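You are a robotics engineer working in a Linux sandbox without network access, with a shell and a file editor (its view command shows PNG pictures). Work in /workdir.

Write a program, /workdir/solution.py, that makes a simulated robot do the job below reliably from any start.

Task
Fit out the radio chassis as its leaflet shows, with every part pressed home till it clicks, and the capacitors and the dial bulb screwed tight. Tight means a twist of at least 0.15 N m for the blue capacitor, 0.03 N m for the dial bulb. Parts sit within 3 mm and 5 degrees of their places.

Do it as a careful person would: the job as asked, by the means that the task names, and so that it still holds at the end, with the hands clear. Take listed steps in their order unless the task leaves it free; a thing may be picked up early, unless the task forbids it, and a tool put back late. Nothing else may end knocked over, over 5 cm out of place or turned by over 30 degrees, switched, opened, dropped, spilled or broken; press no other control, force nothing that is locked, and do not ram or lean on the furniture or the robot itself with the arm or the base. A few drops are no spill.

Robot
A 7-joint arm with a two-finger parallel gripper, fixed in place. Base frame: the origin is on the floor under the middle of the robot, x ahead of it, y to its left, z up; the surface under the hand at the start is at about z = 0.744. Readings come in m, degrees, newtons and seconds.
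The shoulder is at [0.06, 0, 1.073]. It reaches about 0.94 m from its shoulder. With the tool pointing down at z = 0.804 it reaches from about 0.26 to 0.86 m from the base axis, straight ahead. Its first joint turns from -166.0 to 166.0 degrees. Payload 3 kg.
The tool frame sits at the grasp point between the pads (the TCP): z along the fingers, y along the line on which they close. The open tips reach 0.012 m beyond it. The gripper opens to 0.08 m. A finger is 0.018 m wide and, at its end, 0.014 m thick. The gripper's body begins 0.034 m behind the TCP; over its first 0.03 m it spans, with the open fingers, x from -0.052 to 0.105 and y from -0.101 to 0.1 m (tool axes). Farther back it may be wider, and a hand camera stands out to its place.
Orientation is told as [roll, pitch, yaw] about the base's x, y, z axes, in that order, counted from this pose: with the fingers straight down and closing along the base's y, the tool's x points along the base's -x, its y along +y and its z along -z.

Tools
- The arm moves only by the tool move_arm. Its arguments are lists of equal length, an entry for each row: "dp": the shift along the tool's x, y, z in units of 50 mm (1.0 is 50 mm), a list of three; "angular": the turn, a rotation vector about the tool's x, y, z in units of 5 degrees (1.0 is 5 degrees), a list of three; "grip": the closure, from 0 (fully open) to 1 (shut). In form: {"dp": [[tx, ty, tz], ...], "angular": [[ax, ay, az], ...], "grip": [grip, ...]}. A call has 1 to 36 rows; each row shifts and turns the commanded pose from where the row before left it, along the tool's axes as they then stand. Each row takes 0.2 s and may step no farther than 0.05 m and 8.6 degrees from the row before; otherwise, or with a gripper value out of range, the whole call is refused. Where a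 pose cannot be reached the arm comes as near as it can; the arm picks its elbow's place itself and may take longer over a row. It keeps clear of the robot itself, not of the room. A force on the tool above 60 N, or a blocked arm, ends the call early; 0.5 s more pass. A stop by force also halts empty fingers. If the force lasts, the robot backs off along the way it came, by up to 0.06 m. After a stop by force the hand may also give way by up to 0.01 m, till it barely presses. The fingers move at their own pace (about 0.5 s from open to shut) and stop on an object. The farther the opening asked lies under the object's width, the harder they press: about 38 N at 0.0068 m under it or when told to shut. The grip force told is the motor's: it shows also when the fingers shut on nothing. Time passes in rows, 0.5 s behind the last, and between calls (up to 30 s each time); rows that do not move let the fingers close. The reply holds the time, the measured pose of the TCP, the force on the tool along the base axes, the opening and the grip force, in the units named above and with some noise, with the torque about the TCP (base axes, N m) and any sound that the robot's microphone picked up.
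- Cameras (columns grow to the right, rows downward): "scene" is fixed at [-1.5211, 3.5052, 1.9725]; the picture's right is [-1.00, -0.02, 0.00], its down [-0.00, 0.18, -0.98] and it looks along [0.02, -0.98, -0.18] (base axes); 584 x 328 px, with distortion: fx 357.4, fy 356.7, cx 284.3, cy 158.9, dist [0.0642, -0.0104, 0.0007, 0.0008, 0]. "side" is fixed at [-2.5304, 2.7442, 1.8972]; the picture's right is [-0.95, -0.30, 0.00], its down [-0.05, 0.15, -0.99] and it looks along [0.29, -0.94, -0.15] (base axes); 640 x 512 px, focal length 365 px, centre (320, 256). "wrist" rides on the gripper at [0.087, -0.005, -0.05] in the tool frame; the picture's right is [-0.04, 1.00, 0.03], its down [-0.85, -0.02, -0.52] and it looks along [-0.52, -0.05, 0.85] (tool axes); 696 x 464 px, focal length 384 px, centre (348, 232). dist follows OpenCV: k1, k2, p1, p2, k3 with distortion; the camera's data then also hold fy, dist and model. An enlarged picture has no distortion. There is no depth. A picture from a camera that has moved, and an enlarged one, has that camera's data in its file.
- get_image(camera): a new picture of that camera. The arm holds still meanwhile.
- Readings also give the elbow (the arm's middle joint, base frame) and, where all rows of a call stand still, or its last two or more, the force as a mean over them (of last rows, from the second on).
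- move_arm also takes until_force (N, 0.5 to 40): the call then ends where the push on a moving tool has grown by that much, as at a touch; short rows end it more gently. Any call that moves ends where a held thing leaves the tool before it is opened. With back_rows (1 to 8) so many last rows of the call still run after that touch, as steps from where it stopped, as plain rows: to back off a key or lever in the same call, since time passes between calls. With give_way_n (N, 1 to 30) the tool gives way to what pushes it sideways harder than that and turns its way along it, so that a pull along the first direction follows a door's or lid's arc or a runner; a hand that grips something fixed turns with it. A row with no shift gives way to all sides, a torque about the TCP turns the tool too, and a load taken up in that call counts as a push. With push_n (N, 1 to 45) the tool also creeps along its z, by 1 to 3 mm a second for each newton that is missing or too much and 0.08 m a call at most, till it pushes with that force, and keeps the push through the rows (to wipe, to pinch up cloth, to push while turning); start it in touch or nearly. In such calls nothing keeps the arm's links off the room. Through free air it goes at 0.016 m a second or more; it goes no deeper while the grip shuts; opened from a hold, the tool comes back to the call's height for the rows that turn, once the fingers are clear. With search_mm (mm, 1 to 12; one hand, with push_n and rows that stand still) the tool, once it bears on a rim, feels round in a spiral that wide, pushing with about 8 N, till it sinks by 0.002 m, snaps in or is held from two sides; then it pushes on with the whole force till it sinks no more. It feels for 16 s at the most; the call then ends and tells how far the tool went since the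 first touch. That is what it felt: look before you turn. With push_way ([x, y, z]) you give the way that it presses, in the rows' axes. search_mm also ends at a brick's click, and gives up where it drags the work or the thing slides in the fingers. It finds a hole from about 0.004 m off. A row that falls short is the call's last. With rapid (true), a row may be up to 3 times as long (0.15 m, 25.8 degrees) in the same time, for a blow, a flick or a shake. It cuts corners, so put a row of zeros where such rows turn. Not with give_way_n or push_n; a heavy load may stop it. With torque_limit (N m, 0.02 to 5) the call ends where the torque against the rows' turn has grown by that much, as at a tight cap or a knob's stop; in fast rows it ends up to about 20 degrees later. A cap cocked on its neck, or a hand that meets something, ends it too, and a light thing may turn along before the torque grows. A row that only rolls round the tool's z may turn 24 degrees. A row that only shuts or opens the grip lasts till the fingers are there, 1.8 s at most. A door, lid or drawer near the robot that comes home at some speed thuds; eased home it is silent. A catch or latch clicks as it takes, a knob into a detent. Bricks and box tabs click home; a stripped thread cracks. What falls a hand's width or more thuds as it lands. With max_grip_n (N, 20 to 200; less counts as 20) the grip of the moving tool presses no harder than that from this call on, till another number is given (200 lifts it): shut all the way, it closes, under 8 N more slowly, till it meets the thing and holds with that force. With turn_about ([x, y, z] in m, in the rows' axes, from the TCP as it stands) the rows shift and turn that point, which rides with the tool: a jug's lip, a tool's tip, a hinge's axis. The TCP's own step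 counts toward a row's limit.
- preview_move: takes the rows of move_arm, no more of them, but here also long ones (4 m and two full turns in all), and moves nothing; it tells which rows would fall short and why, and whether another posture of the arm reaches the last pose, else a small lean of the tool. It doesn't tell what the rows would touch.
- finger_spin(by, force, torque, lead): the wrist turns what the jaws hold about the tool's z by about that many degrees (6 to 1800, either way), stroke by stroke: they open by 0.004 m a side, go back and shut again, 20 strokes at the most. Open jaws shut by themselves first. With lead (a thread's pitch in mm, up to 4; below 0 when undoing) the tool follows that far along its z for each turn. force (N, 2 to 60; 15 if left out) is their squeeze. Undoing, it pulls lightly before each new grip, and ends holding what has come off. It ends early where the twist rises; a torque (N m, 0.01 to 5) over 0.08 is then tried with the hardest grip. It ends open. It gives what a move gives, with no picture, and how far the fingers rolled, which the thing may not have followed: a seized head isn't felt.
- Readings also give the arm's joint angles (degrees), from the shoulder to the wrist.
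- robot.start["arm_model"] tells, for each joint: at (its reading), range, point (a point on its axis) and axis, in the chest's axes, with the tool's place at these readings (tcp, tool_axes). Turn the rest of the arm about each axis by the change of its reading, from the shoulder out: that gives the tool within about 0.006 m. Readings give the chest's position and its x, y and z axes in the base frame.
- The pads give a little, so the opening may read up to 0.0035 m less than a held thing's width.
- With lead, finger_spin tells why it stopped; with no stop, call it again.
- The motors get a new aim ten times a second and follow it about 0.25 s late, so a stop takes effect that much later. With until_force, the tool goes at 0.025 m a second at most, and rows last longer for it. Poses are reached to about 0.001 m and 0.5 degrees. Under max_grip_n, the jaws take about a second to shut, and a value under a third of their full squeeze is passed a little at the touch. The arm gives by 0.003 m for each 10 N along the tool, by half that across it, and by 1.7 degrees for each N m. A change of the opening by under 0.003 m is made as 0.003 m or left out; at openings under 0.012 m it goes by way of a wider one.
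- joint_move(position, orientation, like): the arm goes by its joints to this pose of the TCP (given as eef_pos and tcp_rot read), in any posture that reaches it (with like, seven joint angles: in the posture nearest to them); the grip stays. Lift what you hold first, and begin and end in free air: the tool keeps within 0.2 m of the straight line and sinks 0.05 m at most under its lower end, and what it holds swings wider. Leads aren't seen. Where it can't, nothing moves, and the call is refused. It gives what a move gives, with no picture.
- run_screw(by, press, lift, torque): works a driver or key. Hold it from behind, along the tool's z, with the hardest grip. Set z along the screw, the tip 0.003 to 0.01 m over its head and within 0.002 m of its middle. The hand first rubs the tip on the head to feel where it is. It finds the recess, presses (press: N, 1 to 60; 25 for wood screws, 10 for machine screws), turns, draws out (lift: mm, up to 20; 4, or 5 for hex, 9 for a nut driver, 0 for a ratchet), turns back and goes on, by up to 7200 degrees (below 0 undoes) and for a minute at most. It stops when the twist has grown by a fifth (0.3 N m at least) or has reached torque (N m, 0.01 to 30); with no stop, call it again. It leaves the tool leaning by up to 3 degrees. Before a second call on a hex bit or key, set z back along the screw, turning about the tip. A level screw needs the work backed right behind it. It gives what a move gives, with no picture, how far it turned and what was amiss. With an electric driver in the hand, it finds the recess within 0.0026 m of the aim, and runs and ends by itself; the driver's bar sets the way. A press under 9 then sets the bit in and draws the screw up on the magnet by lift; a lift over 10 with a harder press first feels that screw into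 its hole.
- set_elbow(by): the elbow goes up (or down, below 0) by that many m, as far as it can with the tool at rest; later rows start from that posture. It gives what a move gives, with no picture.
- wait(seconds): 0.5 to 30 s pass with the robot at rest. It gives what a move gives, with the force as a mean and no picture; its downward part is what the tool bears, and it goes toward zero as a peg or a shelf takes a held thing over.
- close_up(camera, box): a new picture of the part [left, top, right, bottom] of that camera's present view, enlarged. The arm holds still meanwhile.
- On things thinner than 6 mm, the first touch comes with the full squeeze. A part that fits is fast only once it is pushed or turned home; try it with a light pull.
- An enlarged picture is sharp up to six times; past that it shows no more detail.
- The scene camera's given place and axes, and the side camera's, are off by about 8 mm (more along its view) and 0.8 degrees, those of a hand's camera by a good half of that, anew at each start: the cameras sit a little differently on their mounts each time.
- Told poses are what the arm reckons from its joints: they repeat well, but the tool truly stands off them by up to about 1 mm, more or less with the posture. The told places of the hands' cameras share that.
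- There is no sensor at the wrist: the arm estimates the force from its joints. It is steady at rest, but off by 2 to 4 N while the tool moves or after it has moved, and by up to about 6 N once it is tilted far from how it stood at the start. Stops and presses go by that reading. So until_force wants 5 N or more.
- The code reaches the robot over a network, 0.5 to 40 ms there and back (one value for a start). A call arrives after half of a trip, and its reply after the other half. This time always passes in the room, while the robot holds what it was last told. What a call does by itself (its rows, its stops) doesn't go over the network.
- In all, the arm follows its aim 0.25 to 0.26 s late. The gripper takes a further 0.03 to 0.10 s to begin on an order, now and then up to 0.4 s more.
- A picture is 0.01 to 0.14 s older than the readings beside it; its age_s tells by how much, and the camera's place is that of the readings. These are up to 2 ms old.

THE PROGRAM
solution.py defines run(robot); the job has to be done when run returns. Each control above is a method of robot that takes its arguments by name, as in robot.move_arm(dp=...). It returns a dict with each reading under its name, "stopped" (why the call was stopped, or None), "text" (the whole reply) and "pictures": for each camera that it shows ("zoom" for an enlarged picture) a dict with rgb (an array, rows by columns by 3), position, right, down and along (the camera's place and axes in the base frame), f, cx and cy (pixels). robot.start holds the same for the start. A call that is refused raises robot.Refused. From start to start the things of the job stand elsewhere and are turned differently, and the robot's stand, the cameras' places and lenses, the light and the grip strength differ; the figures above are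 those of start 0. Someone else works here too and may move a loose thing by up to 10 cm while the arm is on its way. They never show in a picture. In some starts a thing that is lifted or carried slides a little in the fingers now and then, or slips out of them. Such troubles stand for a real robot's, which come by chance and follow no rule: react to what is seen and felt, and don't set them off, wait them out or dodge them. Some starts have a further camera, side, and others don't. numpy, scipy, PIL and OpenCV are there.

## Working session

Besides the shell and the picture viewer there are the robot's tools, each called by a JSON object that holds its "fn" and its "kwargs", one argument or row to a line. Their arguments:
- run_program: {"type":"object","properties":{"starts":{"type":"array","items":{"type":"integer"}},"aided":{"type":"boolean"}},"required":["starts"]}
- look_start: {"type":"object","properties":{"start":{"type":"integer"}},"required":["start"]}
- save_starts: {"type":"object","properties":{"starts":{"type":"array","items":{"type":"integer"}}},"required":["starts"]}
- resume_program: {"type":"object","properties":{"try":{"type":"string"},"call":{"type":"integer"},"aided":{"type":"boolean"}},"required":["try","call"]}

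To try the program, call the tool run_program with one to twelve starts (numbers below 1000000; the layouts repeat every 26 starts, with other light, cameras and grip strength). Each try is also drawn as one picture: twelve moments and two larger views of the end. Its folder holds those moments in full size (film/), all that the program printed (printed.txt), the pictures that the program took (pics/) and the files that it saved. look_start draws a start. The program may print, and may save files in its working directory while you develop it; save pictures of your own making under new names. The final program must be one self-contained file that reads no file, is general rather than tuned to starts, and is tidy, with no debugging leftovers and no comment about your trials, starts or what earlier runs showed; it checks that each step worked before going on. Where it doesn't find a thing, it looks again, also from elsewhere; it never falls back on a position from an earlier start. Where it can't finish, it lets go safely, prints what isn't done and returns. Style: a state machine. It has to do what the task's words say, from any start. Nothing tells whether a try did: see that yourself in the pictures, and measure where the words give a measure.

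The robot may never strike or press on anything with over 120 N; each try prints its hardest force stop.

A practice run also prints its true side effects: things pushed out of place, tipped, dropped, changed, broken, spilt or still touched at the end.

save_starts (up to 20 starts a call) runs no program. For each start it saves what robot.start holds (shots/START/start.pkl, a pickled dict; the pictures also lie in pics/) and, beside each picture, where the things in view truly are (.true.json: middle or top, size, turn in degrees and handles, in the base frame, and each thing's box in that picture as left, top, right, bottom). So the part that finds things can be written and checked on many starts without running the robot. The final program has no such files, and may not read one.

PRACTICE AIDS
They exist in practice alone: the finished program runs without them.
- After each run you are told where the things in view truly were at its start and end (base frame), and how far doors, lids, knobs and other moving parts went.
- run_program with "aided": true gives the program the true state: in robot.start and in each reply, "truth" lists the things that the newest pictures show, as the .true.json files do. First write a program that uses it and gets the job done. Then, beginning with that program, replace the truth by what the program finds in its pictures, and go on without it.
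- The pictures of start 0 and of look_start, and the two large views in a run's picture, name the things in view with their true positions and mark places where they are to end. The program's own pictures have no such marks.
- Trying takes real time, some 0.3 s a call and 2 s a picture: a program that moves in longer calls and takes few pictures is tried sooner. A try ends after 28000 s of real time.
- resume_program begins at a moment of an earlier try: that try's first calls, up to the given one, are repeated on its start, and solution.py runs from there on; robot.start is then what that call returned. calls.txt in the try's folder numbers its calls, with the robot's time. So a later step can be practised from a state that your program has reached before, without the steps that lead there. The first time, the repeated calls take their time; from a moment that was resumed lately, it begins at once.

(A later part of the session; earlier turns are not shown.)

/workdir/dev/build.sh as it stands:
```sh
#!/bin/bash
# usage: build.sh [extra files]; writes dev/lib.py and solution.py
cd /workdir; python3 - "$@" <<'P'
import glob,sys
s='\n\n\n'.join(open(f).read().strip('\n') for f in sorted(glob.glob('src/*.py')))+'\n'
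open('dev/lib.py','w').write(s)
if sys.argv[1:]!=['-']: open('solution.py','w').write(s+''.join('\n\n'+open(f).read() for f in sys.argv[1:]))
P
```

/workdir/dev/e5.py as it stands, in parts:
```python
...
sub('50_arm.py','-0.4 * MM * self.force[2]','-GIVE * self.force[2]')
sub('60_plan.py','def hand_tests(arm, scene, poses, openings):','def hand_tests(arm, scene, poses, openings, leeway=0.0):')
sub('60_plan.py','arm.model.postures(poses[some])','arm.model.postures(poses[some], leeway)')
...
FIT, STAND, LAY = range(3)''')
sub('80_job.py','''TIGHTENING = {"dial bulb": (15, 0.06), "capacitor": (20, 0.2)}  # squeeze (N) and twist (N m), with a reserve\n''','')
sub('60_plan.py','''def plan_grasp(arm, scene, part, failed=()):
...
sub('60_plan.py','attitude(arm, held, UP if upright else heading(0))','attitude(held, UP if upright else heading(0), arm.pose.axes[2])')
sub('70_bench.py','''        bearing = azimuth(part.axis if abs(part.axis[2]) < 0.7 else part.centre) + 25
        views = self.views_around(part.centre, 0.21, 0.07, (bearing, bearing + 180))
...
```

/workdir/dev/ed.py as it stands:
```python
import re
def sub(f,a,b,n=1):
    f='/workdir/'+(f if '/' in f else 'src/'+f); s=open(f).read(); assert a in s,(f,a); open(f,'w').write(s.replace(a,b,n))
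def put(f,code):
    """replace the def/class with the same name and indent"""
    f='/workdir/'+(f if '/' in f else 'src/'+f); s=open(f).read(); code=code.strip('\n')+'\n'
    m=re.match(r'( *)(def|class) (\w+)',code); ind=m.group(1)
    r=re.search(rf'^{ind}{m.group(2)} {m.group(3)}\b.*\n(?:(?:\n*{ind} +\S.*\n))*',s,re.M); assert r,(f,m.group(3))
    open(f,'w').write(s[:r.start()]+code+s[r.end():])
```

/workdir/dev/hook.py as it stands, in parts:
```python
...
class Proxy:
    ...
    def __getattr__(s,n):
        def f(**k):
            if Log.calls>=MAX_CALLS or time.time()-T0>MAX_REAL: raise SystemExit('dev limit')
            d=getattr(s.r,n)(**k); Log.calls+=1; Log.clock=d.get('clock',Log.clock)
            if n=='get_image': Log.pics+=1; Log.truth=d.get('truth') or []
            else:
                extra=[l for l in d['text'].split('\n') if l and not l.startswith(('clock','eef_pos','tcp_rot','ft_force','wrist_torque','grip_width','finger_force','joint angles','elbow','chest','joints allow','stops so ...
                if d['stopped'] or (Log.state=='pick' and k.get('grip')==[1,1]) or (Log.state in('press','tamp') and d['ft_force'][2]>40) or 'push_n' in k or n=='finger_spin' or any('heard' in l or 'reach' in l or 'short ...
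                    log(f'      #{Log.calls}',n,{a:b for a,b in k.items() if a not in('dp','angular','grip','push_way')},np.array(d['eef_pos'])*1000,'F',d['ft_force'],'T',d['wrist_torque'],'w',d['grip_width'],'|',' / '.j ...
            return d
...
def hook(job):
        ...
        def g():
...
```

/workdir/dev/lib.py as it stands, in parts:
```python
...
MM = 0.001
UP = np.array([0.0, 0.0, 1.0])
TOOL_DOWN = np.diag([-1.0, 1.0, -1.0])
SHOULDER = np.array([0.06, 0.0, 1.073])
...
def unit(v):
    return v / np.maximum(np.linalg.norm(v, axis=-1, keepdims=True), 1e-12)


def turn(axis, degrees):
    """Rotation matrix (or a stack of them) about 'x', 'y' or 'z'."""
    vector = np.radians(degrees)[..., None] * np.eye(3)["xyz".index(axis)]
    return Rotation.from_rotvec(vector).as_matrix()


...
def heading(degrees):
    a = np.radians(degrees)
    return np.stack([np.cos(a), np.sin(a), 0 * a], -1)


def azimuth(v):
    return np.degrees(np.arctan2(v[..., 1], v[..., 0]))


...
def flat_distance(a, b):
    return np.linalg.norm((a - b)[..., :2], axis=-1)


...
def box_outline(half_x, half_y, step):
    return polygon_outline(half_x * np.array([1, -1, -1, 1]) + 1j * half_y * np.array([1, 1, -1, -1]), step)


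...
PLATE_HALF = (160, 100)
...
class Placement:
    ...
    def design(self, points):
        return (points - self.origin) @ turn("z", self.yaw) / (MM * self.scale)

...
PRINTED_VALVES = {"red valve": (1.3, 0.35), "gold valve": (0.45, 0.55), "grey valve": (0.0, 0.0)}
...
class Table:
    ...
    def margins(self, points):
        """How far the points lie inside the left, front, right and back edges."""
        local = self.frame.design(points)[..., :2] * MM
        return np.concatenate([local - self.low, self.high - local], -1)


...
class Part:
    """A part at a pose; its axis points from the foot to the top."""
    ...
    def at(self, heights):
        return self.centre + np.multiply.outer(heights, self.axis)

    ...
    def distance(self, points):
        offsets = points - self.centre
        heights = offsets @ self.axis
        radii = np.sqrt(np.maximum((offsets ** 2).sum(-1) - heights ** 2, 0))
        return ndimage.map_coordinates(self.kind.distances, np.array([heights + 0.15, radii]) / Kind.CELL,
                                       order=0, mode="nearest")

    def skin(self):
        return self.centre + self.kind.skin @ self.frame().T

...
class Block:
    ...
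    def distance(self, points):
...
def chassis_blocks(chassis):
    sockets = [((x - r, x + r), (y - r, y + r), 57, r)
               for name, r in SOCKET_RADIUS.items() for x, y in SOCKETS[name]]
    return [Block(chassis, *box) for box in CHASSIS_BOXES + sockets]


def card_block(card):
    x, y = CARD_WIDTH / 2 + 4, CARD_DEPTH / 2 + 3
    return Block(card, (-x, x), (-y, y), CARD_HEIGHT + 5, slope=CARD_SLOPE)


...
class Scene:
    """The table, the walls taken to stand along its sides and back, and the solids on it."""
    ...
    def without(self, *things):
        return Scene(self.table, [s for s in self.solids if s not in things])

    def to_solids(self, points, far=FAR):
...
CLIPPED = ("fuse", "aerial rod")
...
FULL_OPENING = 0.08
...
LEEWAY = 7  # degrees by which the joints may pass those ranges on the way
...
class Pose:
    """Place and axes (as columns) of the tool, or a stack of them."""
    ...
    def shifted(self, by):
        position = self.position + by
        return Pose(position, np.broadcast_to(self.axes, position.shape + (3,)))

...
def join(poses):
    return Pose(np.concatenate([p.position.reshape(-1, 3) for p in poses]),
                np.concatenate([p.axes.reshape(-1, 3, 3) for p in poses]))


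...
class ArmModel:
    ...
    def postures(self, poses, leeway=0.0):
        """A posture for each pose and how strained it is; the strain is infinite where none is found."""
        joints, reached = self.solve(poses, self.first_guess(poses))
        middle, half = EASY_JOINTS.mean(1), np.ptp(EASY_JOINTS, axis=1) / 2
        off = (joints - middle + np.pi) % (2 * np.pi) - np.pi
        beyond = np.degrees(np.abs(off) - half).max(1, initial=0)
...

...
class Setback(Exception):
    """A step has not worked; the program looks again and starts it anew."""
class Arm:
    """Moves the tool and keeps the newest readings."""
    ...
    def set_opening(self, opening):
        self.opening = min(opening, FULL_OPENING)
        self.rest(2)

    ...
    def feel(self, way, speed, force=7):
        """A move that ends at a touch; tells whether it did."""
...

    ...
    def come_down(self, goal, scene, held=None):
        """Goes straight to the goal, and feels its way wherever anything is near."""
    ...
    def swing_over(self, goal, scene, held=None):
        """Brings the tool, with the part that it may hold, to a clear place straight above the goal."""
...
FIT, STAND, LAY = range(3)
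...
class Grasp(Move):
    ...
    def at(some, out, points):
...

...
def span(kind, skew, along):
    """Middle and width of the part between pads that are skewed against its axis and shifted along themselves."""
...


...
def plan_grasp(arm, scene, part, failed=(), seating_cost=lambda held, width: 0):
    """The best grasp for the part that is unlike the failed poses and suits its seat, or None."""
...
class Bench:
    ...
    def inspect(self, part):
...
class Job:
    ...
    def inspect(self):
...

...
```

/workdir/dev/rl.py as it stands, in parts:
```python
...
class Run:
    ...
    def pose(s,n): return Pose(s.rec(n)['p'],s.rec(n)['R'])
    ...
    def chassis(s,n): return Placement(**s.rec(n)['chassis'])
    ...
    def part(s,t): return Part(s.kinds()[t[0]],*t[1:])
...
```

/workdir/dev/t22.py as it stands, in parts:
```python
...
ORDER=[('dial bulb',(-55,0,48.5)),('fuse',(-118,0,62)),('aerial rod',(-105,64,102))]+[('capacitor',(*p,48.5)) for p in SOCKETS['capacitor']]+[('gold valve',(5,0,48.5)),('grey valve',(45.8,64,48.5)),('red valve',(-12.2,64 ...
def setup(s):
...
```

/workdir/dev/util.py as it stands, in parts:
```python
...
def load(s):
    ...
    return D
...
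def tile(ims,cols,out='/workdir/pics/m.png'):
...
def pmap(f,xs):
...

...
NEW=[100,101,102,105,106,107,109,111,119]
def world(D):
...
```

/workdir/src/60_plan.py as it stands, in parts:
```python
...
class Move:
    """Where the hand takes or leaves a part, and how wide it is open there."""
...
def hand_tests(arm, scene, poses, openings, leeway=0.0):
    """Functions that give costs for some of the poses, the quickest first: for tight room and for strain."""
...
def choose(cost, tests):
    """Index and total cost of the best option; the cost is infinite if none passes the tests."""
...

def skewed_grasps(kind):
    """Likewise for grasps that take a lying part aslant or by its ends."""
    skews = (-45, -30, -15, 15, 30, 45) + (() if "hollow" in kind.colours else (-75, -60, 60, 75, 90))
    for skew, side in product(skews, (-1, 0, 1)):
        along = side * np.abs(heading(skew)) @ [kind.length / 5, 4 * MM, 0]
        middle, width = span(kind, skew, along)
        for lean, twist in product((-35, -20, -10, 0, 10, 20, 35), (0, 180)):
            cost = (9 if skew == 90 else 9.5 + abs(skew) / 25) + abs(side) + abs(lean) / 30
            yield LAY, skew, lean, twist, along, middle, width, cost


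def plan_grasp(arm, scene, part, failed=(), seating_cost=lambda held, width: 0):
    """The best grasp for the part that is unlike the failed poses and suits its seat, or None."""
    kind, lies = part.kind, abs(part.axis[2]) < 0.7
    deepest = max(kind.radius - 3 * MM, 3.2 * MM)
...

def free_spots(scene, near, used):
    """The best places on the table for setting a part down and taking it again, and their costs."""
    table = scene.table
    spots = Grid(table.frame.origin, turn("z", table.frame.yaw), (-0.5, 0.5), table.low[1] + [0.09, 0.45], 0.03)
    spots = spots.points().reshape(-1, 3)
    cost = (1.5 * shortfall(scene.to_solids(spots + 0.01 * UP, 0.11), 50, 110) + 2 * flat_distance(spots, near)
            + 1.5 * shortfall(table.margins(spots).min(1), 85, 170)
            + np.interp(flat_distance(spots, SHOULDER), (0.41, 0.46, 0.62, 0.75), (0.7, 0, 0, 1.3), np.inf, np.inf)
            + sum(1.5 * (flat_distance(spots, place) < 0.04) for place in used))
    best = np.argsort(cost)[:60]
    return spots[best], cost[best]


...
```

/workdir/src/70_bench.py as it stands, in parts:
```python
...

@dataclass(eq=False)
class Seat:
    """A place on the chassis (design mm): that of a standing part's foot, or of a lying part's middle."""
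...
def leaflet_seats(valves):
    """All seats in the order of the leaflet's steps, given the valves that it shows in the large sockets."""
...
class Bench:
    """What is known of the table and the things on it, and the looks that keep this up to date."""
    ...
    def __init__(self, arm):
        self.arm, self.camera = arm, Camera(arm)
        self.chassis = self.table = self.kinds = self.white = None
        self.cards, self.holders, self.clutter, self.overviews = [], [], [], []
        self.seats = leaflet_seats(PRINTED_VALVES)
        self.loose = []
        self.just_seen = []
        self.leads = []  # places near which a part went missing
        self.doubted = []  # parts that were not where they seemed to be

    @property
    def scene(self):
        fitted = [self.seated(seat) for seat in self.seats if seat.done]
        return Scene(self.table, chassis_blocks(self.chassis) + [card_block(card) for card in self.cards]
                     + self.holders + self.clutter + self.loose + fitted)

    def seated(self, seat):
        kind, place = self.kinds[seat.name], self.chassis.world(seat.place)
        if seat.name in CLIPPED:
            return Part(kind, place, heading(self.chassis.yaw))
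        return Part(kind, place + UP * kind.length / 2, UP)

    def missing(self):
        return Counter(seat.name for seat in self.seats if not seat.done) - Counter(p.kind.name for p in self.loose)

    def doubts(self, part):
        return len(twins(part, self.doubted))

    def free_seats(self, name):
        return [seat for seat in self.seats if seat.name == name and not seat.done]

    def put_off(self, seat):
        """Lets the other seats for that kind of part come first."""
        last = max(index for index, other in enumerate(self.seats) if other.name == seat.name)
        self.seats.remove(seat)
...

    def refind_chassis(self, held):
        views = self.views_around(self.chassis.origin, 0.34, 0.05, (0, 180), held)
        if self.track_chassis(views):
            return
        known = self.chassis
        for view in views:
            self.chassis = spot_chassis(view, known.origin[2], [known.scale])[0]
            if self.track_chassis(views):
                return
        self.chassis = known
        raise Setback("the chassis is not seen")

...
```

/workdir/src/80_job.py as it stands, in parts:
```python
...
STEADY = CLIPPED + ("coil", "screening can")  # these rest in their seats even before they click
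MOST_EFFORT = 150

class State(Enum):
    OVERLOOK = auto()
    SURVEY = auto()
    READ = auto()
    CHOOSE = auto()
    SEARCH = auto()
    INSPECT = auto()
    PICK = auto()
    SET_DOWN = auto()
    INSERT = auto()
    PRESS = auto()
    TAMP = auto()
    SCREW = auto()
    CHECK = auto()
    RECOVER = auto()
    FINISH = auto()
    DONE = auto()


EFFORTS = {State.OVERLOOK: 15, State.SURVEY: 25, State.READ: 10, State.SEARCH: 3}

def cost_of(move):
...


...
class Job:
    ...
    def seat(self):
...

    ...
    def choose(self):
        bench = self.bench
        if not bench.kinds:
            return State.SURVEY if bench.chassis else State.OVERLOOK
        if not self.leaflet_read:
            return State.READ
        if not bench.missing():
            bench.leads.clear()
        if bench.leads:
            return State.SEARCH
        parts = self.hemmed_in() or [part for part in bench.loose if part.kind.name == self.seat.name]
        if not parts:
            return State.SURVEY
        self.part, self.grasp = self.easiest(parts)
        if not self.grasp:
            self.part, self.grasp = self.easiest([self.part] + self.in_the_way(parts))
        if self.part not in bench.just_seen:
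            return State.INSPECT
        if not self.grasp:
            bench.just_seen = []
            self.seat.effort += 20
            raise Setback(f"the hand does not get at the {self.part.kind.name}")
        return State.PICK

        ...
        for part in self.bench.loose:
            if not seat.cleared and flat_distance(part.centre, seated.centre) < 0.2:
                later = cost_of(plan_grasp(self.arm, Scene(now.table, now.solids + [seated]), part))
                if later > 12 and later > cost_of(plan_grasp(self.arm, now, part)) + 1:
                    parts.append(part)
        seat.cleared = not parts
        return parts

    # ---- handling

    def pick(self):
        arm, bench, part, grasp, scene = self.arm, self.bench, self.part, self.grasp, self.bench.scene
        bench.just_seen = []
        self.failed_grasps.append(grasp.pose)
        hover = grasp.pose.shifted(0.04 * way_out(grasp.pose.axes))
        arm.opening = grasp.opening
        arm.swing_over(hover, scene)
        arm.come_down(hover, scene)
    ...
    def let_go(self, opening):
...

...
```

View /workdir/pics/m.png

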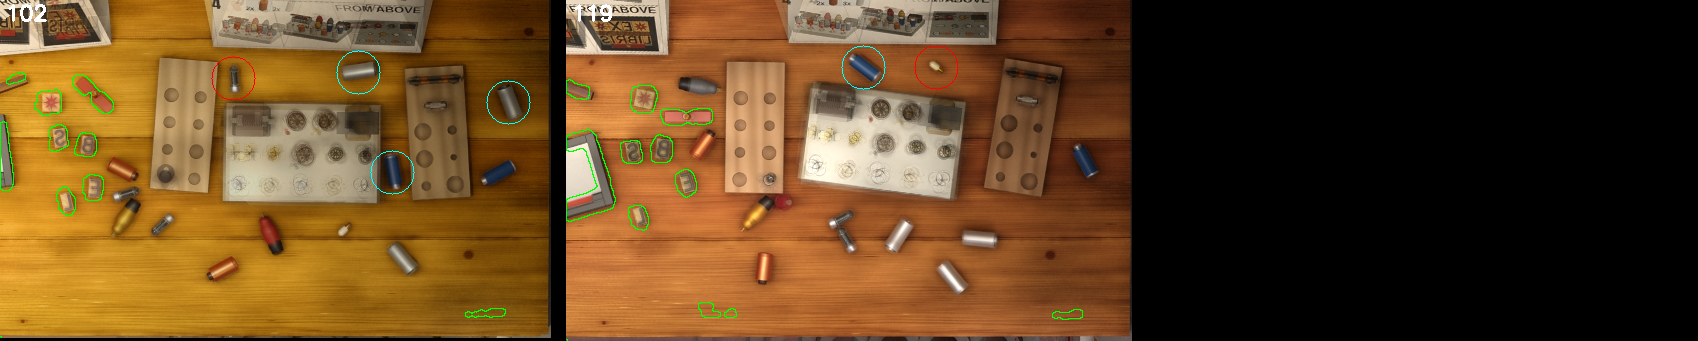

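```bash
cd /workdir; export OMP_NUM_THREADS=1; cat dev/util.py; ls data; cat > dev/t42.py <<'E'
from t22 import *
def mk(s):
    D,c,sc,F,K,L,im,arm,seats=setup(s)
    return s,(c,sc,F,K,D['start'],seats)
if __name__=='__main__':
    S=sorted(set(NEW)|{s for s in range(18) if s+100 not in NEW})
    A=dict(pmap(mk,S)); pickle.dump(A,open('data/scenes.pkl','wb'))
    im=np.full((700,1200,3),255,np.uint8); px=lambda d:(int(600+d[0]),int(250-d[1]))
    cv2.rectangle(im,px((-160,-100)),px((160,100)),(0,0,0))
    for s,(c,sc,F,K,st,seats) in A.items():
        for p in F:
            r=flat_distance(p.centre,SHOULDER); lies=abs(p.axis[2])<.7 and p.kind.name not in CLIPPED
            if lies: cv2.line(im,*(px(c.design(x)) for x in p.at(np.array([-.5,.5])*p.kind.length)),(0,0,255) if r>.78 else (255,0,0) if r<.36 else (0,150,0),2)
        print(s,'chassis r',flat_distance(c.origin,SHOULDER).round(2),'az',azimuth(c.origin-SHOULDER).round(),'yaw',round(c.yaw),'parts r',np.round([f(flat_distance(p.centre,SHOULDER) for p in F) for f in(min,max)],2))
    cv2.imwrite('pics/m.png',im)
E
python3 dev/t42.py
```

```text
import sys,pickle,time
sys.path.insert(0,'/workdir/dev')
import os
if os.path.exists("/workdir/pics/m.png"): os.remove("/workdir/pics/m.png")
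from lib import *
import lib
np.set_printoptions(suppress=True,linewidth=200,precision=4)
def load(s):
    D=pickle.load(open(f'/workdir/data/s{s}.pkl','rb'))
    for a,b in zip(D['S'],D['S'][1:]):
        if 'p' not in b: b['p']=a['p']; b['rpy']=a['rpy']
    return D
def mkview(x,err=np.zeros(6)):
    return DV(x['pic'],Pose(np.array(x['p']),Rotation.from_euler('xyz',x['rpy'],degrees=True).as_matrix()@TOOL_DOWN),x.get('w',0.08),err)
def views(D,tags,err=np.zeros(6)): return [mkview(x,err) for x in D['S'] if x['tag'] in tags]
def tr(D,n): return [t for t in D['T'] if t['name']==n]
def tile(ims,cols,out='/workdir/pics/m.png'):
    H=max(i.shape[0] for i in ims);W=max(i.shape[1] for i in ims)
    ims=[cv2.copyMakeBorder(i,0,H-i.shape[0],0,W-i.shape[1],0) for i in ims]
    while len(ims)%cols: ims.append(np.zeros_like(ims[0]))
    cv2.imwrite(out,np.vstack([np.hstack(ims[i:i+cols]) for i in range(0,len(ims),cols)]))
def bgr(rgb): return np.ascontiguousarray(np.clip(rgb[...,::-1]*255,0,255).astype(np.uint8))
NAMES={'dial bulb':'dial bulb','white fuse':'fuse','black aerial rod':'aerial rod','red valve':'red valve','gold valve':'gold valve','grey valve':'grey valve','blue capacitor':'capacitor','small glass valve':'glass valve','copper coil':'coil','screening can':'screening can'}
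def crop(v,part,size=150,label='',gain=1.2):
    u=v.project(part.centre); r=(part.kind.length*0.6+0.006)*v.f/((part.centre-v.eye)@v.axes[:,2]); k=size/2/r
    M=np.float32([[k,0,size/2-k*u[0]],[0,k,size/2-k*u[1]]]); im=cv2.warpAffine(bgr(v.rgb*gain),M,(size,size))
    for p in v.project(part.outline(v.eye)[0]):
        x,y=np.round(M@[*p,1]).astype(int)
        if 0<=x<size and 0<=y<size: im[y,x]=(0,255,0)
    cv2.putText(im,label,(2,11),0,0.38,(255,255,255),1); return im
def pmap(f,xs):
    import multiprocessing as mp
    cv2.setNumThreads(1)
    with mp.get_context('fork').Pool(2) as p: return p.map(f,xs,1)

class DV(View):
    def __init__(s,pic,*a): View.__init__(s,pic,*a); s.raw=pic['rgb']
    @property
    def rgb(s): return s.raw/255
NEW=[100,101,102,105,106,107,109,111,119]
def world(D):
    c=Placement(**D['cal'][0]); T=Table(Placement(**D['table'][0]),*D['table'][1:]); K=[Placement(**k) for k in D['cards']]
    return c,D['cal'][1],Scene(T,chassis_blocks(c)+[card_block(k) for k in K])
def untone(t): return np.exp(t@np.linalg.inv(TONE_MIX.T))-0.08
def mosaic(V,g,lift=0.012,p=15):
    acc=0;n=1e-30
    for v in V:
        w,m=v.rectify(g,lift); m=m*v.steepness(g).astype(float)**p; acc=acc+w*m[...,None]; n=n+m
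    return bgr(untone(acc/n[...,None])*1.2*(n>1e-29)[...,None])
cal.pkl
cal0.pkl
details0.pkl
found10.pkl
found100.pkl
found101.pkl
found102.pkl
found105.pkl
found106.pkl
found107.pkl
found109.pkl
found111.pkl
found119.pkl
found12.pkl
found13.pkl
found14.pkl
found15.pkl
found16.pkl
found17.pkl
found3.pkl
found4.pkl
found8.pkl
hand
parts0.pkl
room.pkl
s0.pkl
s1.pkl
s10.pkl
s100.pkl
s101.pkl
s102.pkl
s105.pkl
s106.pkl
s107.pkl
s109.pkl
s11.pkl
s111.pkl
s119.pkl
s12.pkl
s13.pkl
s14.pkl
s15.pkl
s16.pkl
s17.pkl
s2.pkl
s3.pkl
s4.pkl
s5.pkl
s6.pkl
s7.pkl
s8.pkl
s9.pkl
true_parts.pkl
3 chassis r 0.65 az 47.0 yaw 308 parts r [0.48 0.85]
4 chassis r 0.6 az -43.0 yaw 51 parts r [0.3  0.76]
8 chassis r 0.53 az -1.0 yaw 270 parts r [0.36 0.75]
10 chassis r 0.55 az 8.0 yaw 278 parts r [0.37 0.77]
12 chassis r 0.56 az -35.0 yaw 240 parts r [0.36 0.83]
13 chassis r 0.52 az 4.0 yaw 357 parts r [0.47 0.86]
14 chassis r 0.52 az -2.0 yaw 255 parts r [0.35 0.72]
15 chassis r 0.53 az -5.0 yaw 277 parts r [0.37 0.84]
16 chassis r 0.61 az -3.0 yaw 270 parts r [0.43 0.85]
17 chassis r 0.56 az 18.0 yaw 264 parts r [0.28 0.76]
100 chassis r 0.56 az -1.0 yaw 273 parts r [0.28 0.87]
101 chassis r 0.59 az 5.0 yaw 287 parts r [0.35 0.81]
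102 chassis r 0.65 az 57.0 yaw 312 parts r [0.43 0.84]
105 chassis r 0.41 az 30.0 yaw 6 parts r [0.33 0.83]
106 chassis r 0.57 az 5.0 yaw 281 parts r [0.35 0.79]
107 chassis r 0.6 az -12.0 yaw 80 parts r [0.43 0.84]
109 chassis r 0.56 az 6.0 yaw 280 parts r [0.37 0.79]
111 chassis r 0.56 az 20.0 yaw 281 parts r [0.33 0.83]
119 chassis r 0.61 az 16.0 yaw 269 parts r [0.33 0.85]
```

View /workdir/pics/m.png

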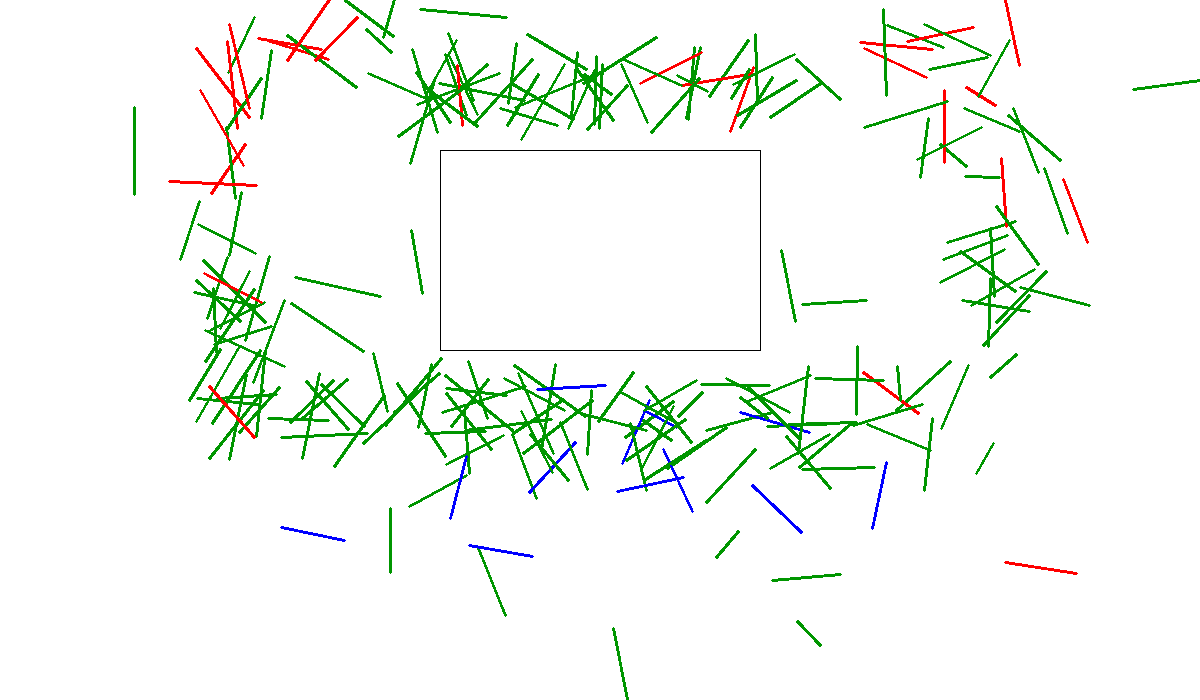

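```bash
cd /workdir; export OMP_NUM_THREADS=1; cat > dev/t43.py <<'E'
from util import *
import types
A=pickle.load(open('data/scenes.pkl','rb'))
POS=np.array([c.design(p.centre) for c,sc,F,*_ in A.values() for p in F if abs(p.axis[2])<.7 and p.kind.name not in CLIPPED])
KN=['dial bulb']+['capacitor']*2+['red valve']*3+['glass valve']*3+['coil']*2+['screening can']*3
def base(s):
    c,sc,F,K,st,seats=A[s]
    return c,sc.without(*sc.parts),K,Arm(types.SimpleNamespace(start=st)),seats
def mc(s):
    c,sc,K,arm,seats=base(s); rng=np.random.default_rng(s); out=[]; n=0
    while n<130:
        k=K[rng.choice(KN)]; d=POS[rng.integers(len(POS))]+[*rng.normal(0,15,2),0]; d[2]=0
        p=Part(k,c.world(d)+UP*k.radius,heading(rng.uniform(0,360)))
        if not .28<flat_distance(p.centre,SHOULDER)<.87 or sc.to_solids(p.skin()).min()<.008 or sc.table.margins(p.centre).min()<.05: continue
        n+=1
        if not plan_grasp(arm,Scene(sc.table,sc.solids+[p]),p): out.append((s,k.name,p.centre,p.axis,0))
    print(s,len(out),end='; ',flush=True); return out
if __name__=='__main__':
    t=time.time(); R=sum(pmap(mc,list(A)),[]); pickle.dump(R,open('data/nograsp.pkl','wb')); print(len(R),130*len(A),time.time()-t)
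    for s,n,p,a,_ in R: c=A[s][0]; print(s,n,c.design(p)[:2].round(),round((azimuth(a)-c.yaw)%180),flat_distance(p,SHOULDER).round(2),end=' | ')
E
timeout 570 python3 dev/t43.py
```

```text
4 1; 3 7; 8 0; 10 0; 13 0; 12 2; 14 0; 15 0; 17 1; 16 1; 100 1; 101 3; 105 0; 102 7; 106 0; 107 0; 109 0; 111 2; 119 3; 28 2470 174.91346335411072
3 coil [-116.  143.] 58 0.8 | 3 screening can [100. 138.] 155 0.77 | 3 screening can [-12. 142.] 162 0.78 | 3 red valve [-157.  131.] 174 0.8 | 3 coil [-78. 135.] 143 0.79 | 3 screening can [-162.  131.] 8 0.81 | 3 glass valve [-77. 156.] 13 0.81 | 4 screening can [ 230. -197.] 101 0.82 | 12 screening can [ 23. 153.] 165 0.71 | 12 dial bulb [144. 136.] 35 0.72 | 16 dial bulb [-281.  233.] 77 0.86 | 17 screening can [ -56. -131.] 4 0.48 | 100 screening can [-36. 147.] 172 0.7 | 101 screening can [ 18. 161.] 176 0.74 | 101 screening can [167. 140.] 10 0.76 | 101 capacitor [135. 127.] 9 0.74 | 102 glass valve [-142.  152.] 150 0.84 | 102 capacitor [-82. 148.] 3 0.81 | 102 glass valve [189. 156.] 105 0.78 | 102 dial bulb [-134.  135.] 46 0.82 | 102 dial bulb [-150.  162.] 156 0.85 | 102 capacitor [-148.  147.] 76 0.83 | 102 coil [-77. 129.] 1 0.79 | 111 screening can [241. 290.] 94 0.86 | 111 screening can [ -2. 154.] 176 0.72 | 119 screening can [-152.  141.] 163 0.79 | 119 screening can [-65. 136.] 6 0.75 | 119 dial bulb [-146.  145.] 47 0.79 | 
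```

```bash
cd /workdir; export OMP_NUM_THREADS=1; cat > dev/t44.py <<'E'
from t43 import *
from t22 import ORDER
def late(s):
    """dropped parts that roll till they meet something"""
    c,sc0,K,arm,seats=base(s); rng=np.random.default_rng(s+500); out=[]; n=0
    while n<50:
        k=K[rng.choice(KN)]; i=rng.choice([i for i,(m,_) in enumerate(ORDER) if m==k.name]); sc=Scene(sc0.table,sc0.solids+seats[:i])
        d=POS[rng.integers(len(POS))]+[*rng.normal(0,40,2),0]; d[2]=0; yaw=rng.uniform(0,360)
        p=Part(k,c.world(d)+UP*k.radius,heading(yaw))
        if sc.to_solids(p.skin()).min()<0: continue
        for step in range(int(rng.exponential(25))):
            for dy in (0,4,-4,8,-8):
                q=Part(k,p.centre+0.003*heading(yaw+90),heading(yaw+dy))
                if sc.to_solids(q.skin()[::3]).min()>0: p=q; yaw+=dy; break
            else: break
        if not .25<flat_distance(p.centre,SHOULDER)<.9 or sc.table.margins(p.centre).min()<.03: continue
        n+=1
        if not plan_grasp(arm,Scene(sc.table,sc.solids+[p]),p): out.append((s,k.name,p.centre,p.axis,i))
    return out
def case(r,shift=0):
    s,n,pc,pa,i=r; c,sc,K,arm,seats=base(s); p=Part(K[n],pc,pa); nb=len(chassis_blocks(c))
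    return arm,Scene(sc.table,chassis_blocks(replace(c,origin=c.origin+shift))+sc.solids[nb:]+[replace(q,centre=q.centre+shift) for q in seats[:i]]+[p]),p,c
def remedy(r):
    c=A[r[0]][0]; d=c.design(r[2]); near=c.world(np.clip(d,[-160,-100,0],[160,100,0])); away=unit((near-r[2])*[1,1,0])
    for m in (0.02,0.04,0.06,0.09):
        if plan_grasp(*case(r,away*m)[:3]): return m
    return 9
if __name__=='__main__':
    L=sum(pmap(late,list(A)),[]); pickle.dump(L,open('data/nograsp_late.pkl','wb')); print(len(L),50*len(A))
    for R in (pickle.load(open('data/nograsp.pkl','rb')),L):
        M=pmap(remedy,R); print(sorted(Counter(M).items()))
        for (s,n,p,a,_),m in zip(R,M):
            if m>1: c=A[s][0]; print(s,n[:5],c.design(p)[:2].round(),round((azimuth(a)-c.yaw)%180),flat_distance(p,SHOULDER).round(2),end=' | ')
        print()
    print(Counter(r[1] for r in L))
E
timeout 570 python3 dev/t44.py
```

```text
62 950
[(0.02, 22), (0.04, 1), (0.06, 2), (9, 3)]
4 scree [ 230. -197.] 101 0.82 | 16 dial  [-281.  233.] 77 0.86 | 111 scree [241. 290.] 94 0.86 | 
[(0.02, 38), (0.04, 4), (0.06, 1), (9, 19)]
4 scree [ 355. -227.] 31 0.88 | 4 coil [ 396. -187.] 76 0.86 | 8 dial  [495. 237.] 88 0.89 | 10 glass [266. 237.] 106 0.81 | 12 glass [293. 260.] 39 0.88 | 12 scree [135. 185.] 178 0.76 | 13 scree [ 335. -111.] 103 0.83 | 14 scree [-151.  223.] 10 0.77 | 16 scree [ 61. 222.] 5 0.83 | 16 scree [401. 195.] 144 0.9 | 16 scree [139. 227.] 8 0.84 | 101 glass [304. 198.] 4 0.86 | 101 scree [-18. 190.] 175 0.76 | 102 scree [348. 256.] 176 0.9 | 102 scree [ 59. 197.] 175 0.83 | 102 scree [475.  63.] 85 0.75 | 106 dial  [371. 235.] 156 0.89 | 107 scree [ -38. -200.] 179 0.79 | 109 scree [490. 192.] 74 0.9 | 
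Counter({'screening can': 26, 'red valve': 16, 'glass valve': 11, 'dial bulb': 6, 'coil': 2, 'capacitor': 1})
```

```bash
cd /workdir; export OMP_NUM_THREADS=1; cat > dev/t45.py <<'E'
from t44 import *
import inspect
src=inspect.getsource(lib.plan_grasp)
def mk(mode):
    def sk(kind):
        hollow="hollow" in kind.colours; fine='f' in mode
        skews=np.arange(-82.5,91,7.5) if fine else [s for s in range(-75,91,15) if s]
        for skew,side in product(skews,(-1.7,-1,-.5,0,.5,1,1.7) if fine else (-1,0,1)):
            along = side * np.abs(heading(skew)) @ [kind.length / 5, 4 * MM, 0]
            if abs(side)>1 and abs(skew)>30: continue
            if hollow and abs(skew)>45:
                if 'c' not in mode: continue
                if skew==90 and abs(side)==1: along=side*(kind.radius-3*MM)
                elif abs(skew)>60 or side: continue
            middle,width=span(kind,skew,along)
            for lean,twist in product(range(-45,46,5) if fine else (-35, -20, -10, 0, 10, 20, 35),(0,180)):
                yield LAY,skew,lean,twist,along,middle,width,(9 if skew == 90 else 9.5 + abs(skew) / 25) + abs(side) + abs(lean) / 30
    return sk
def f(r):
    for mode in ('c','cf'):
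        lib.skewed_grasps=mk(mode); t=time.process_time(); g=plan_grasp(*case(r)[:3])
        if g: return mode,round(g.cost),round(time.process_time()-t)
    return 'none',0,round(time.process_time()-t)
if __name__=='__main__':
    for n in ('nograsp','nograsp_late'):
        R=pickle.load(open(f'data/{n}.pkl','rb')); M=pmap(f,R); print(Counter(m[0] for m in M),[m[1] for m in M if m[0]=='c'],[m[1] for m in M if m[0]=='cf'],max(m[2] for m in M))
        for (s,n,p,a,i),m in zip(R,M):
            if m[0]=='none': c=A[s][0]; print(s,n[:5],c.design(p)[:2].round(),round((azimuth(a)-c.yaw)%180),flat_distance(p,SHOULDER).round(2),end=' | ')
        print(flush=True)
E
timeout 570 python3 dev/t45.py
```

```text
Counter({'none': 13, 'cf': 8, 'c': 7}) [16, 24, 11, 11, 12, 11, 12] [23, 25, 25, 18, 19, 24, 21, 23] 12
3 coil [-116.  143.] 58 0.8 | 3 scree [100. 138.] 155 0.77 | 3 coil [-78. 135.] 143 0.79 | 3 glass [-77. 156.] 13 0.81 | 101 scree [167. 140.] 10 0.76 | 101 capac [135. 127.] 9 0.74 | 102 glass [-142.  152.] 150 0.84 | 102 capac [-82. 148.] 3 0.81 | 102 dial  [-134.  135.] 46 0.82 | 102 dial  [-150.  162.] 156 0.85 | 102 coil [-77. 129.] 1 0.79 | 119 scree [-65. 136.] 6 0.75 | 119 dial  [-146.  145.] 47 0.79 | 
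Counter({'none': 25, 'cf': 21, 'c': 16}) [13, 17, 15, 14, 11, 15, 12, 13, 13, 17, 19, 15, 11, 12, 18, 12] [19, 21, 17, 22, 23, 19, 14, 22, 18, 20, 16, 20, 19, 28, 18, 24, 29, 22, 25, 24, 20] 15
3 red v [-60. 172.] 26 0.82 | 3 glass [-78. 122.] 44 0.78 | 3 red v [ 65. 123.] 164 0.76 | 3 glass [ 97. 125.] 35 0.76 | 3 scree [-123.  119.] 3 0.78 | 4 scree [ 355. -227.] 31 0.88 | 4 coil [ 396. -187.] 76 0.86 | 4 dial  [-95. 111.] 23 0.51 | 8 dial  [495. 237.] 88 0.89 | 12 scree [135. 185.] 178 0.76 | 12 red v [ 45. 188.] 173 0.75 | 16 scree [401. 195.] 144 0.9 | 16 glass [-104.  112.] 178 0.72 | 16 scree [139. 227.] 8 0.84 | 101 red v [-78. 117.] 179 0.69 | 101 red v [ 30. 119.] 170 0.71 | 101 glass [304. 198.] 4 0.86 | 102 scree [-130.  116.] 2 0.8 | 102 scree [348. 256.] 176 0.9 | 102 glass [ 15. 111.] 179 0.75 | 106 dial  [371. 235.] 156 0.89 | 109 red v [-67. 118.] 173 0.68 | 109 scree [490. 192.] 74 0.9 | 119 dial  [-120.  175.] 46 0.81 | 119 red v [-65. 143.] 8 0.76 | 
```

```bash
cd /workdir/dev; export OMP_NUM_THREADS=1; sed -n 1,30p ../src/20_chassis.py; python3 - <<'E'
from ed import *
put('60_plan.py','''
def skewed_grasps(kind):
    """Likewise for grasps that take a lying part aslant or by its ends; no finger may slip into a hollow end."""
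    for skew, side in product((*range(-75, 0, 15), *range(15, 91, 15)), (-1, 0, 1)):
        along = side * np.abs(heading(skew)) @ [kind.length / 5, 4 * MM, 0]
        if "hollow" in kind.colours and abs(skew) > 45:
            along = side * (kind.radius - 3 * MM)
            if abs(skew) != (90 if side else 60):
                continue
        middle, width = span(kind, skew, along)
        for lean, twist in product((-45, -35, -20, -10, 0, 10, 20, 35, 45), (0, 180)):
            cost = (9 if skew == 90 else 9.5 + abs(skew) / 25) + abs(side) + abs(lean) / 30
            yield LAY, skew, lean, twist, along, middle, width, cost
''')
sub('60_plan.py','''def free_spots(''','''def plan_drawing(arm, scene, chassis, shift):
    """The best hold on the chassis's transformer for drawing it by the shift, or None."""
    yaw = np.arange(0, 360, 90)
    height, width = np.tile([(92, 62), (103, 69)], (2, 1)).T
    poses = Pose(chassis.world([117.5, 64, 0] + np.outer(height, UP)), turn("z", chassis.yaw + yaw) @ TOOL_DOWN)
    openings = np.full(len(poses), FULL_OPENING)
    best, total = choose(0.1 * width + arm.model.postures(poses.shifted(shift), LEEWAY)[1],
                         hand_tests(arm, scene, poses, openings))
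    return Move(poses[best], FULL_OPENING, total) if np.isfinite(total) else None


def free_spots(''')
put('70_bench.py','''
    def scene(self):
        fitted = [self.seated(seat) for seat in self.seats if seat.done]
        return Scene(self.table, chassis_blocks(self.chassis) + fitted + self.others + self.loose)

    @property
    def others(self):
        return [card_block(card) for card in self.cards] + self.holders + self.clutter

    def after_drawing(self, shift):
        """The bench as it would be with the chassis shifted."""
        bench = copy(self)
        bench.chassis = replace(self.chassis, origin=self.chassis.origin + shift)
        return bench

    def shift_away(self, part):
        """The shift of the chassis that gives the part the most room and disturbs other things the least."""
        shifts = MOST_DRAWN * heading(np.arange(0, 360, 10)) - self.drawn
        plate, outline = chassis_blocks(self.chassis)[0], box_outline(160, 100, 8)[0]
        rim = self.chassis.world(np.stack([outline.real, outline.imag, np.full(len(outline), 8)], 1)) + shifts[:, None]
        pushed, rolled = (Scene(self.table, solids).to_solids(rim, 2 * MM).min(1) for solids in (self.others, self.loose))
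        return shifts[np.argmax(plate.distance(part.centre - shifts) + 5 * pushed + 0.3 * rolled)]
''')
sub('70_bench.py','''        self.seats = leaflet_seats(PRINTED_VALVES)
''','''        self.drawn = np.zeros(3)  # how far the hand has shifted the chassis
        self.seats = leaflet_seats(PRINTED_VALVES)
''')
sub('70_bench.py','''@dataclass(eq=False)
class Seat''','''MOST_DRAWN = 0.035  # from the chassis's first place


@dataclass(eq=False)
class Seat''')
sub('80_job.py','    PICK = auto()','    MAKE_ROOM = auto()\n    PICK = auto()')
sub('80_job.py','MOST_EFFORT = 150','AWKWARD = 16  # the cost of a grasp that may well fail\nMOST_EFFORT = 150')
sub('80_job.py','State.SEARCH: 3}','State.MAKE_ROOM: 10, State.SEARCH: 3}')
sub('80_job.py','''        if not self.grasp:
            bench.just_seen = []''','''        if cost_of(self.grasp) > AWKWARD and self.room_helps():
            return State.MAKE_ROOM
        if not self.grasp:
            bench.just_seen = []''')
sub('80_job.py','''    # ---- handling
''','''    def room_helps(self):
        """Whether the part would be easier to take with the chassis drawn away from it."""
        arm, bench, shift = self.arm, self.bench, self.bench.shift_away(self.part)
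        if np.linalg.norm(shift) < 0.01 or not plan_drawing(arm, bench.scene, bench.chassis, shift):
            return False
        then = plan_grasp(arm, bench.after_drawing(shift).scene, self.part, self.failed_grasps)
        return cost_of(then) < cost_of(self.grasp) - 3

    # ---- handling

    def make_room(self):
        """Draws the chassis a little away from the part."""
        arm, bench = self.arm, self.bench
        bench.refind_chassis()
        scene, shift = bench.scene, bench.shift_away(self.part)
        hold = plan_drawing(arm, scene, bench.chassis, shift)
        if not hold:
            raise Setback("there is no hold on the chassis")
        arm.opening = hold.opening
        arm.swing_over(hold.pose.shifted(0.04 * UP), scene)
        arm.come_down(hold.pose, scene)
        arm.set_opening(0)
        arm.feel(hold.pose.shifted(shift), 0.012, 30)
        shift = (arm.pose.position - hold.pose.position) * [1, 1, 0]
        bench.chassis, bench.drawn = bench.after_drawing(shift).chassis, bench.drawn + shift
        self.let_go(hold.opening)
        bench.refind_chassis()
        return State.INSPECT
''')
sub('70_bench.py','def refind_chassis(self, held):','def refind_chassis(self, held=None):')
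E
cd ..; grep -n -A8 "^def box_outline\|^def polygon_outline" src/*.py; dev/build.sh dev/hook.py; cat > dev/t46.py <<'E'
from t44 import *
def mkb(r):
    s,n,pc,pa,i=r; c,sc,K,arm,seats=base(s); nb=len(chassis_blocks(c)); p=Part(K[n],pc,pa)
    b=Bench.__new__(Bench); b.chassis,b.table,b.kinds,b.cards,b.holders,b.clutter,b.loose,b.drawn=c,sc.table,K,[],sc.solids[nb:],[],[p],np.zeros(3); b.seats=leaflet_seats(PRINTED_VALVES)
    for x in b.seats[:i]: x.done=True
    return arm,b,p
def f(r):
    arm,b,p=mkb(r); g=plan_grasp(arm,b.scene,p); sh=b.shift_away(p); h=plan_drawing(arm,b.scene,b.chassis,sh)
    return round(cost_of(g)),round(cost_of(plan_grasp(arm,b.after_drawing(sh).scene,p))),round(cost_of(h)),round((azimuth(sh)-b.chassis.yaw)%360)
if __name__=='__main__':
    own=[(s,p.kind.name,p.centre,p.axis,0) for s in (102,119) for p in A[s][2] if 110<A[s][0].design(p.centre)[1] and abs(A[s][0].design(p.centre)[0])<170]
    print([(r[:2],f(r)) for r in own])
    for n in ('nograsp','nograsp_late'):
        R=pickle.load(open(f'data/{n}.pkl','rb')); M=pmap(f,R); print(' '.join('%d>%d'%m[:2] for m in M)); print('holds',Counter(m[2] for m in M))
        for (s,n,p,a,i),m in zip(R,M):
            if min(m[:2])>90: c=A[s][0]; print(s,n[:5],c.design(p)[:2].round(),round((azimuth(a)-c.yaw)%180),flat_distance(p,SHOULDER).round(2),m[3],end=' | ')
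        print(flush=True)
E
timeout 570 python3 dev/t46.py
```

```text
# ---------------------------------------------------------------- the chassis
# Sizes are those of the design in mm; the real set is larger or smaller by a measured scale.

PLATE_HALF = (160, 100)
PLATE_TOP = 45
SOCKET_RADIUS = {"valve": 17.5, "capacitor": 13, "glass": 14, "coil": 15, "bulb": 9}
SOCKETS = {"valve": [(5, 0), (45.8, 64), (-12.2, 64)],
           "capacitor": [(68, 0), (130, 0)],
           "glass": [(-128, -64), (0, -64), (128, -64)],
           "coil": [(-64, -64), (64, -64)],
           "bulb": [(-55, 0)]}
RIMS = np.array([(x, y, PLATE_TOP + 8, SOCKET_RADIUS[name] - 1)
                 for name, places in SOCKETS.items() for x, y in places], float)
MARKS = np.array([(x + side * (r + 6), y, PLATE_TOP + 0.4, 1.9) for x, y, _, r in RIMS for side in (-1, 1)]
                 + [(x - 16, y - 21, PLATE_TOP + 0.4, 4.2) for x, y in SOCKETS["valve"]], float)


@dataclass
class Placement:
    """Where something stands on the table: the middle of its foot, its turn and its scale."""
    origin: np.ndarray
    yaw: float
    scale: float

    def world(self, design):
        return self.origin + MM * self.scale * np.asarray(design, float) @ turn("z", self.yaw).T

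    def design(self, points):
        return (points - self.origin) @ turn("z", self.yaw) / (MM * self.scale)

src/10_view.py:107:def polygon_outline(corners, step):
src/10_view.py-108-    """Evenly spaced complex points and normals along a closed polygon."""
src/10_view.py-109-    closed = np.append(corners, corners[0])
src/10_view.py-110-    run = np.append(0, np.cumsum(np.abs(np.diff(closed))))
src/10_view.py-111-    at = np.arange(step / 2, run[-1], step)
src/10_view.py-112-    side = np.diff(closed)[np.searchsorted(run, at) - 1]
src/10_view.py-113-    return np.interp(at, run, closed), 1j * side / np.abs(side)
src/10_view.py-114-
src/10_view.py-115-
src/10_view.py:116:def box_outline(half_x, half_y, step):
src/10_view.py-117-    return polygon_outline(half_x * np.array([1, -1, -1, 1]) + 1j * half_y * np.array([1, 1, -1, -1]), step)
src/10_view.py-118-
src/10_view.py-119-
src/10_view.py-120-def peak(score):
src/10_view.py-121-    """Row, column (to a fraction of a cell) and value of the maximum."""
src/10_view.py-122-    row, col = np.unravel_index(np.argmax(score), score.shape)
src/10_view.py-123-    around = np.pad(score, 1, "edge")[row:row + 3, col:col + 3]
src/10_view.py-124-    shift = [(a - c) / min(2 * (a - 2 * b + c), -1e-9) for a, b, c in (around[:, 1], around[1])]
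[((102, 'screening can'), (15, 13, 7, 268)), ((102, 'glass valve'), (99, 11, 7, 268)), ((119, 'dial bulb'), (99, 12, 7, 271)), ((119, 'capacitor'), (18, 12, 7, 271))]
99>14 99>11 16>12 99>16 99>15 99>13 99>13 24>24 11>11 99>13 99>99 11>8 12>11 11>11 99>11 99>15 99>16 99>12 99>19 99>14 99>24 99>14 99>11 99>99 12>12 99>13 99>12 99>15
holds Counter({7: 20, 6: 8})
16 dial  [-281.  233.] 77 0.86 290 | 111 scree [241. 290.] 94 0.86 249 | 
99>20 99>9 99>14 99>15 99>15 99>12 99>15 13>11 99>99 99>99 99>12 99>12 99>14 99>7 99>99 17>11 99>99 15>11 99>11 22>22 99>18 99>19 14>11 99>19 11>11 15>11 12>11 99>11 13>11 13>22 99>11 99>11 99>99 99>13 99>11 99>12 99>14 99>15 99>17 99>99 17>13 99>15 99>99 19>13 15>15 99>11 11>11 12>11 99>6 99>11 99>99 18>11 99>14 99>13 99>10 99>15 99>11 99>99 99>8 99>99 99>15 12>11
holds Counter({99: 55, 7: 5, 6: 2})
4 scree [ 355. -227.] 31 0.88 119 | 4 coil [ 396. -187.] 76 0.86 119 | 8 dial  [495. 237.] 88 0.89 200 | 10 glass [266. 237.] 106 0.81 232 | 16 scree [401. 195.] 144 0.9 200 | 101 glass [304. 198.] 4 0.86 223 | 102 scree [348. 256.] 176 0.9 238 | 106 dial  [371. 235.] 156 0.89 209 | 109 scree [490. 192.] 74 0.9 250 | 119 dial  [-120.  175.] 46 0.81 271 | 
```

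```bash
cd /workdir/dev; export OMP_NUM_THREADS=1; python3 - <<'E'
from ed import *
put('60_plan.py','''
def plan_drawing(arm, scene, chassis, shift):
    """The best hold on the core of the chassis's transformer for drawing it by the shift, or None."""
    poses = Pose(chassis.world([(100, 64, 106)] * 2), turn("z", chassis.yaw + np.array([0, 180])) @ TOOL_DOWN)
    openings = np.full(len(poses), 0.05)
    best, total = choose(arm.model.postures(poses.shifted(shift), LEEWAY)[1], hand_tests(arm, scene, poses, openings))
    return Move(poses[best], openings[best], total) if np.isfinite(total) else None
''')
sub('70_bench.py','box_outline(160, 100, 8)','box_outline(*PLATE_HALF, 8)')
sub('dev/hook.py',"Log.state=='pick' and","Log.state in('pick','make_room') and")
sub('dev/hook.py',"or 'push_n' in k or","or 'push_n' in k or k.get('until_force')==30 or")
E
cd ..; dev/build.sh dev/hook.py; timeout 570 python3 dev/t46.py | grep holds
```

```text
holds Counter({2: 24, 3: 4})
holds Counter({2: 40, 3: 22})
```

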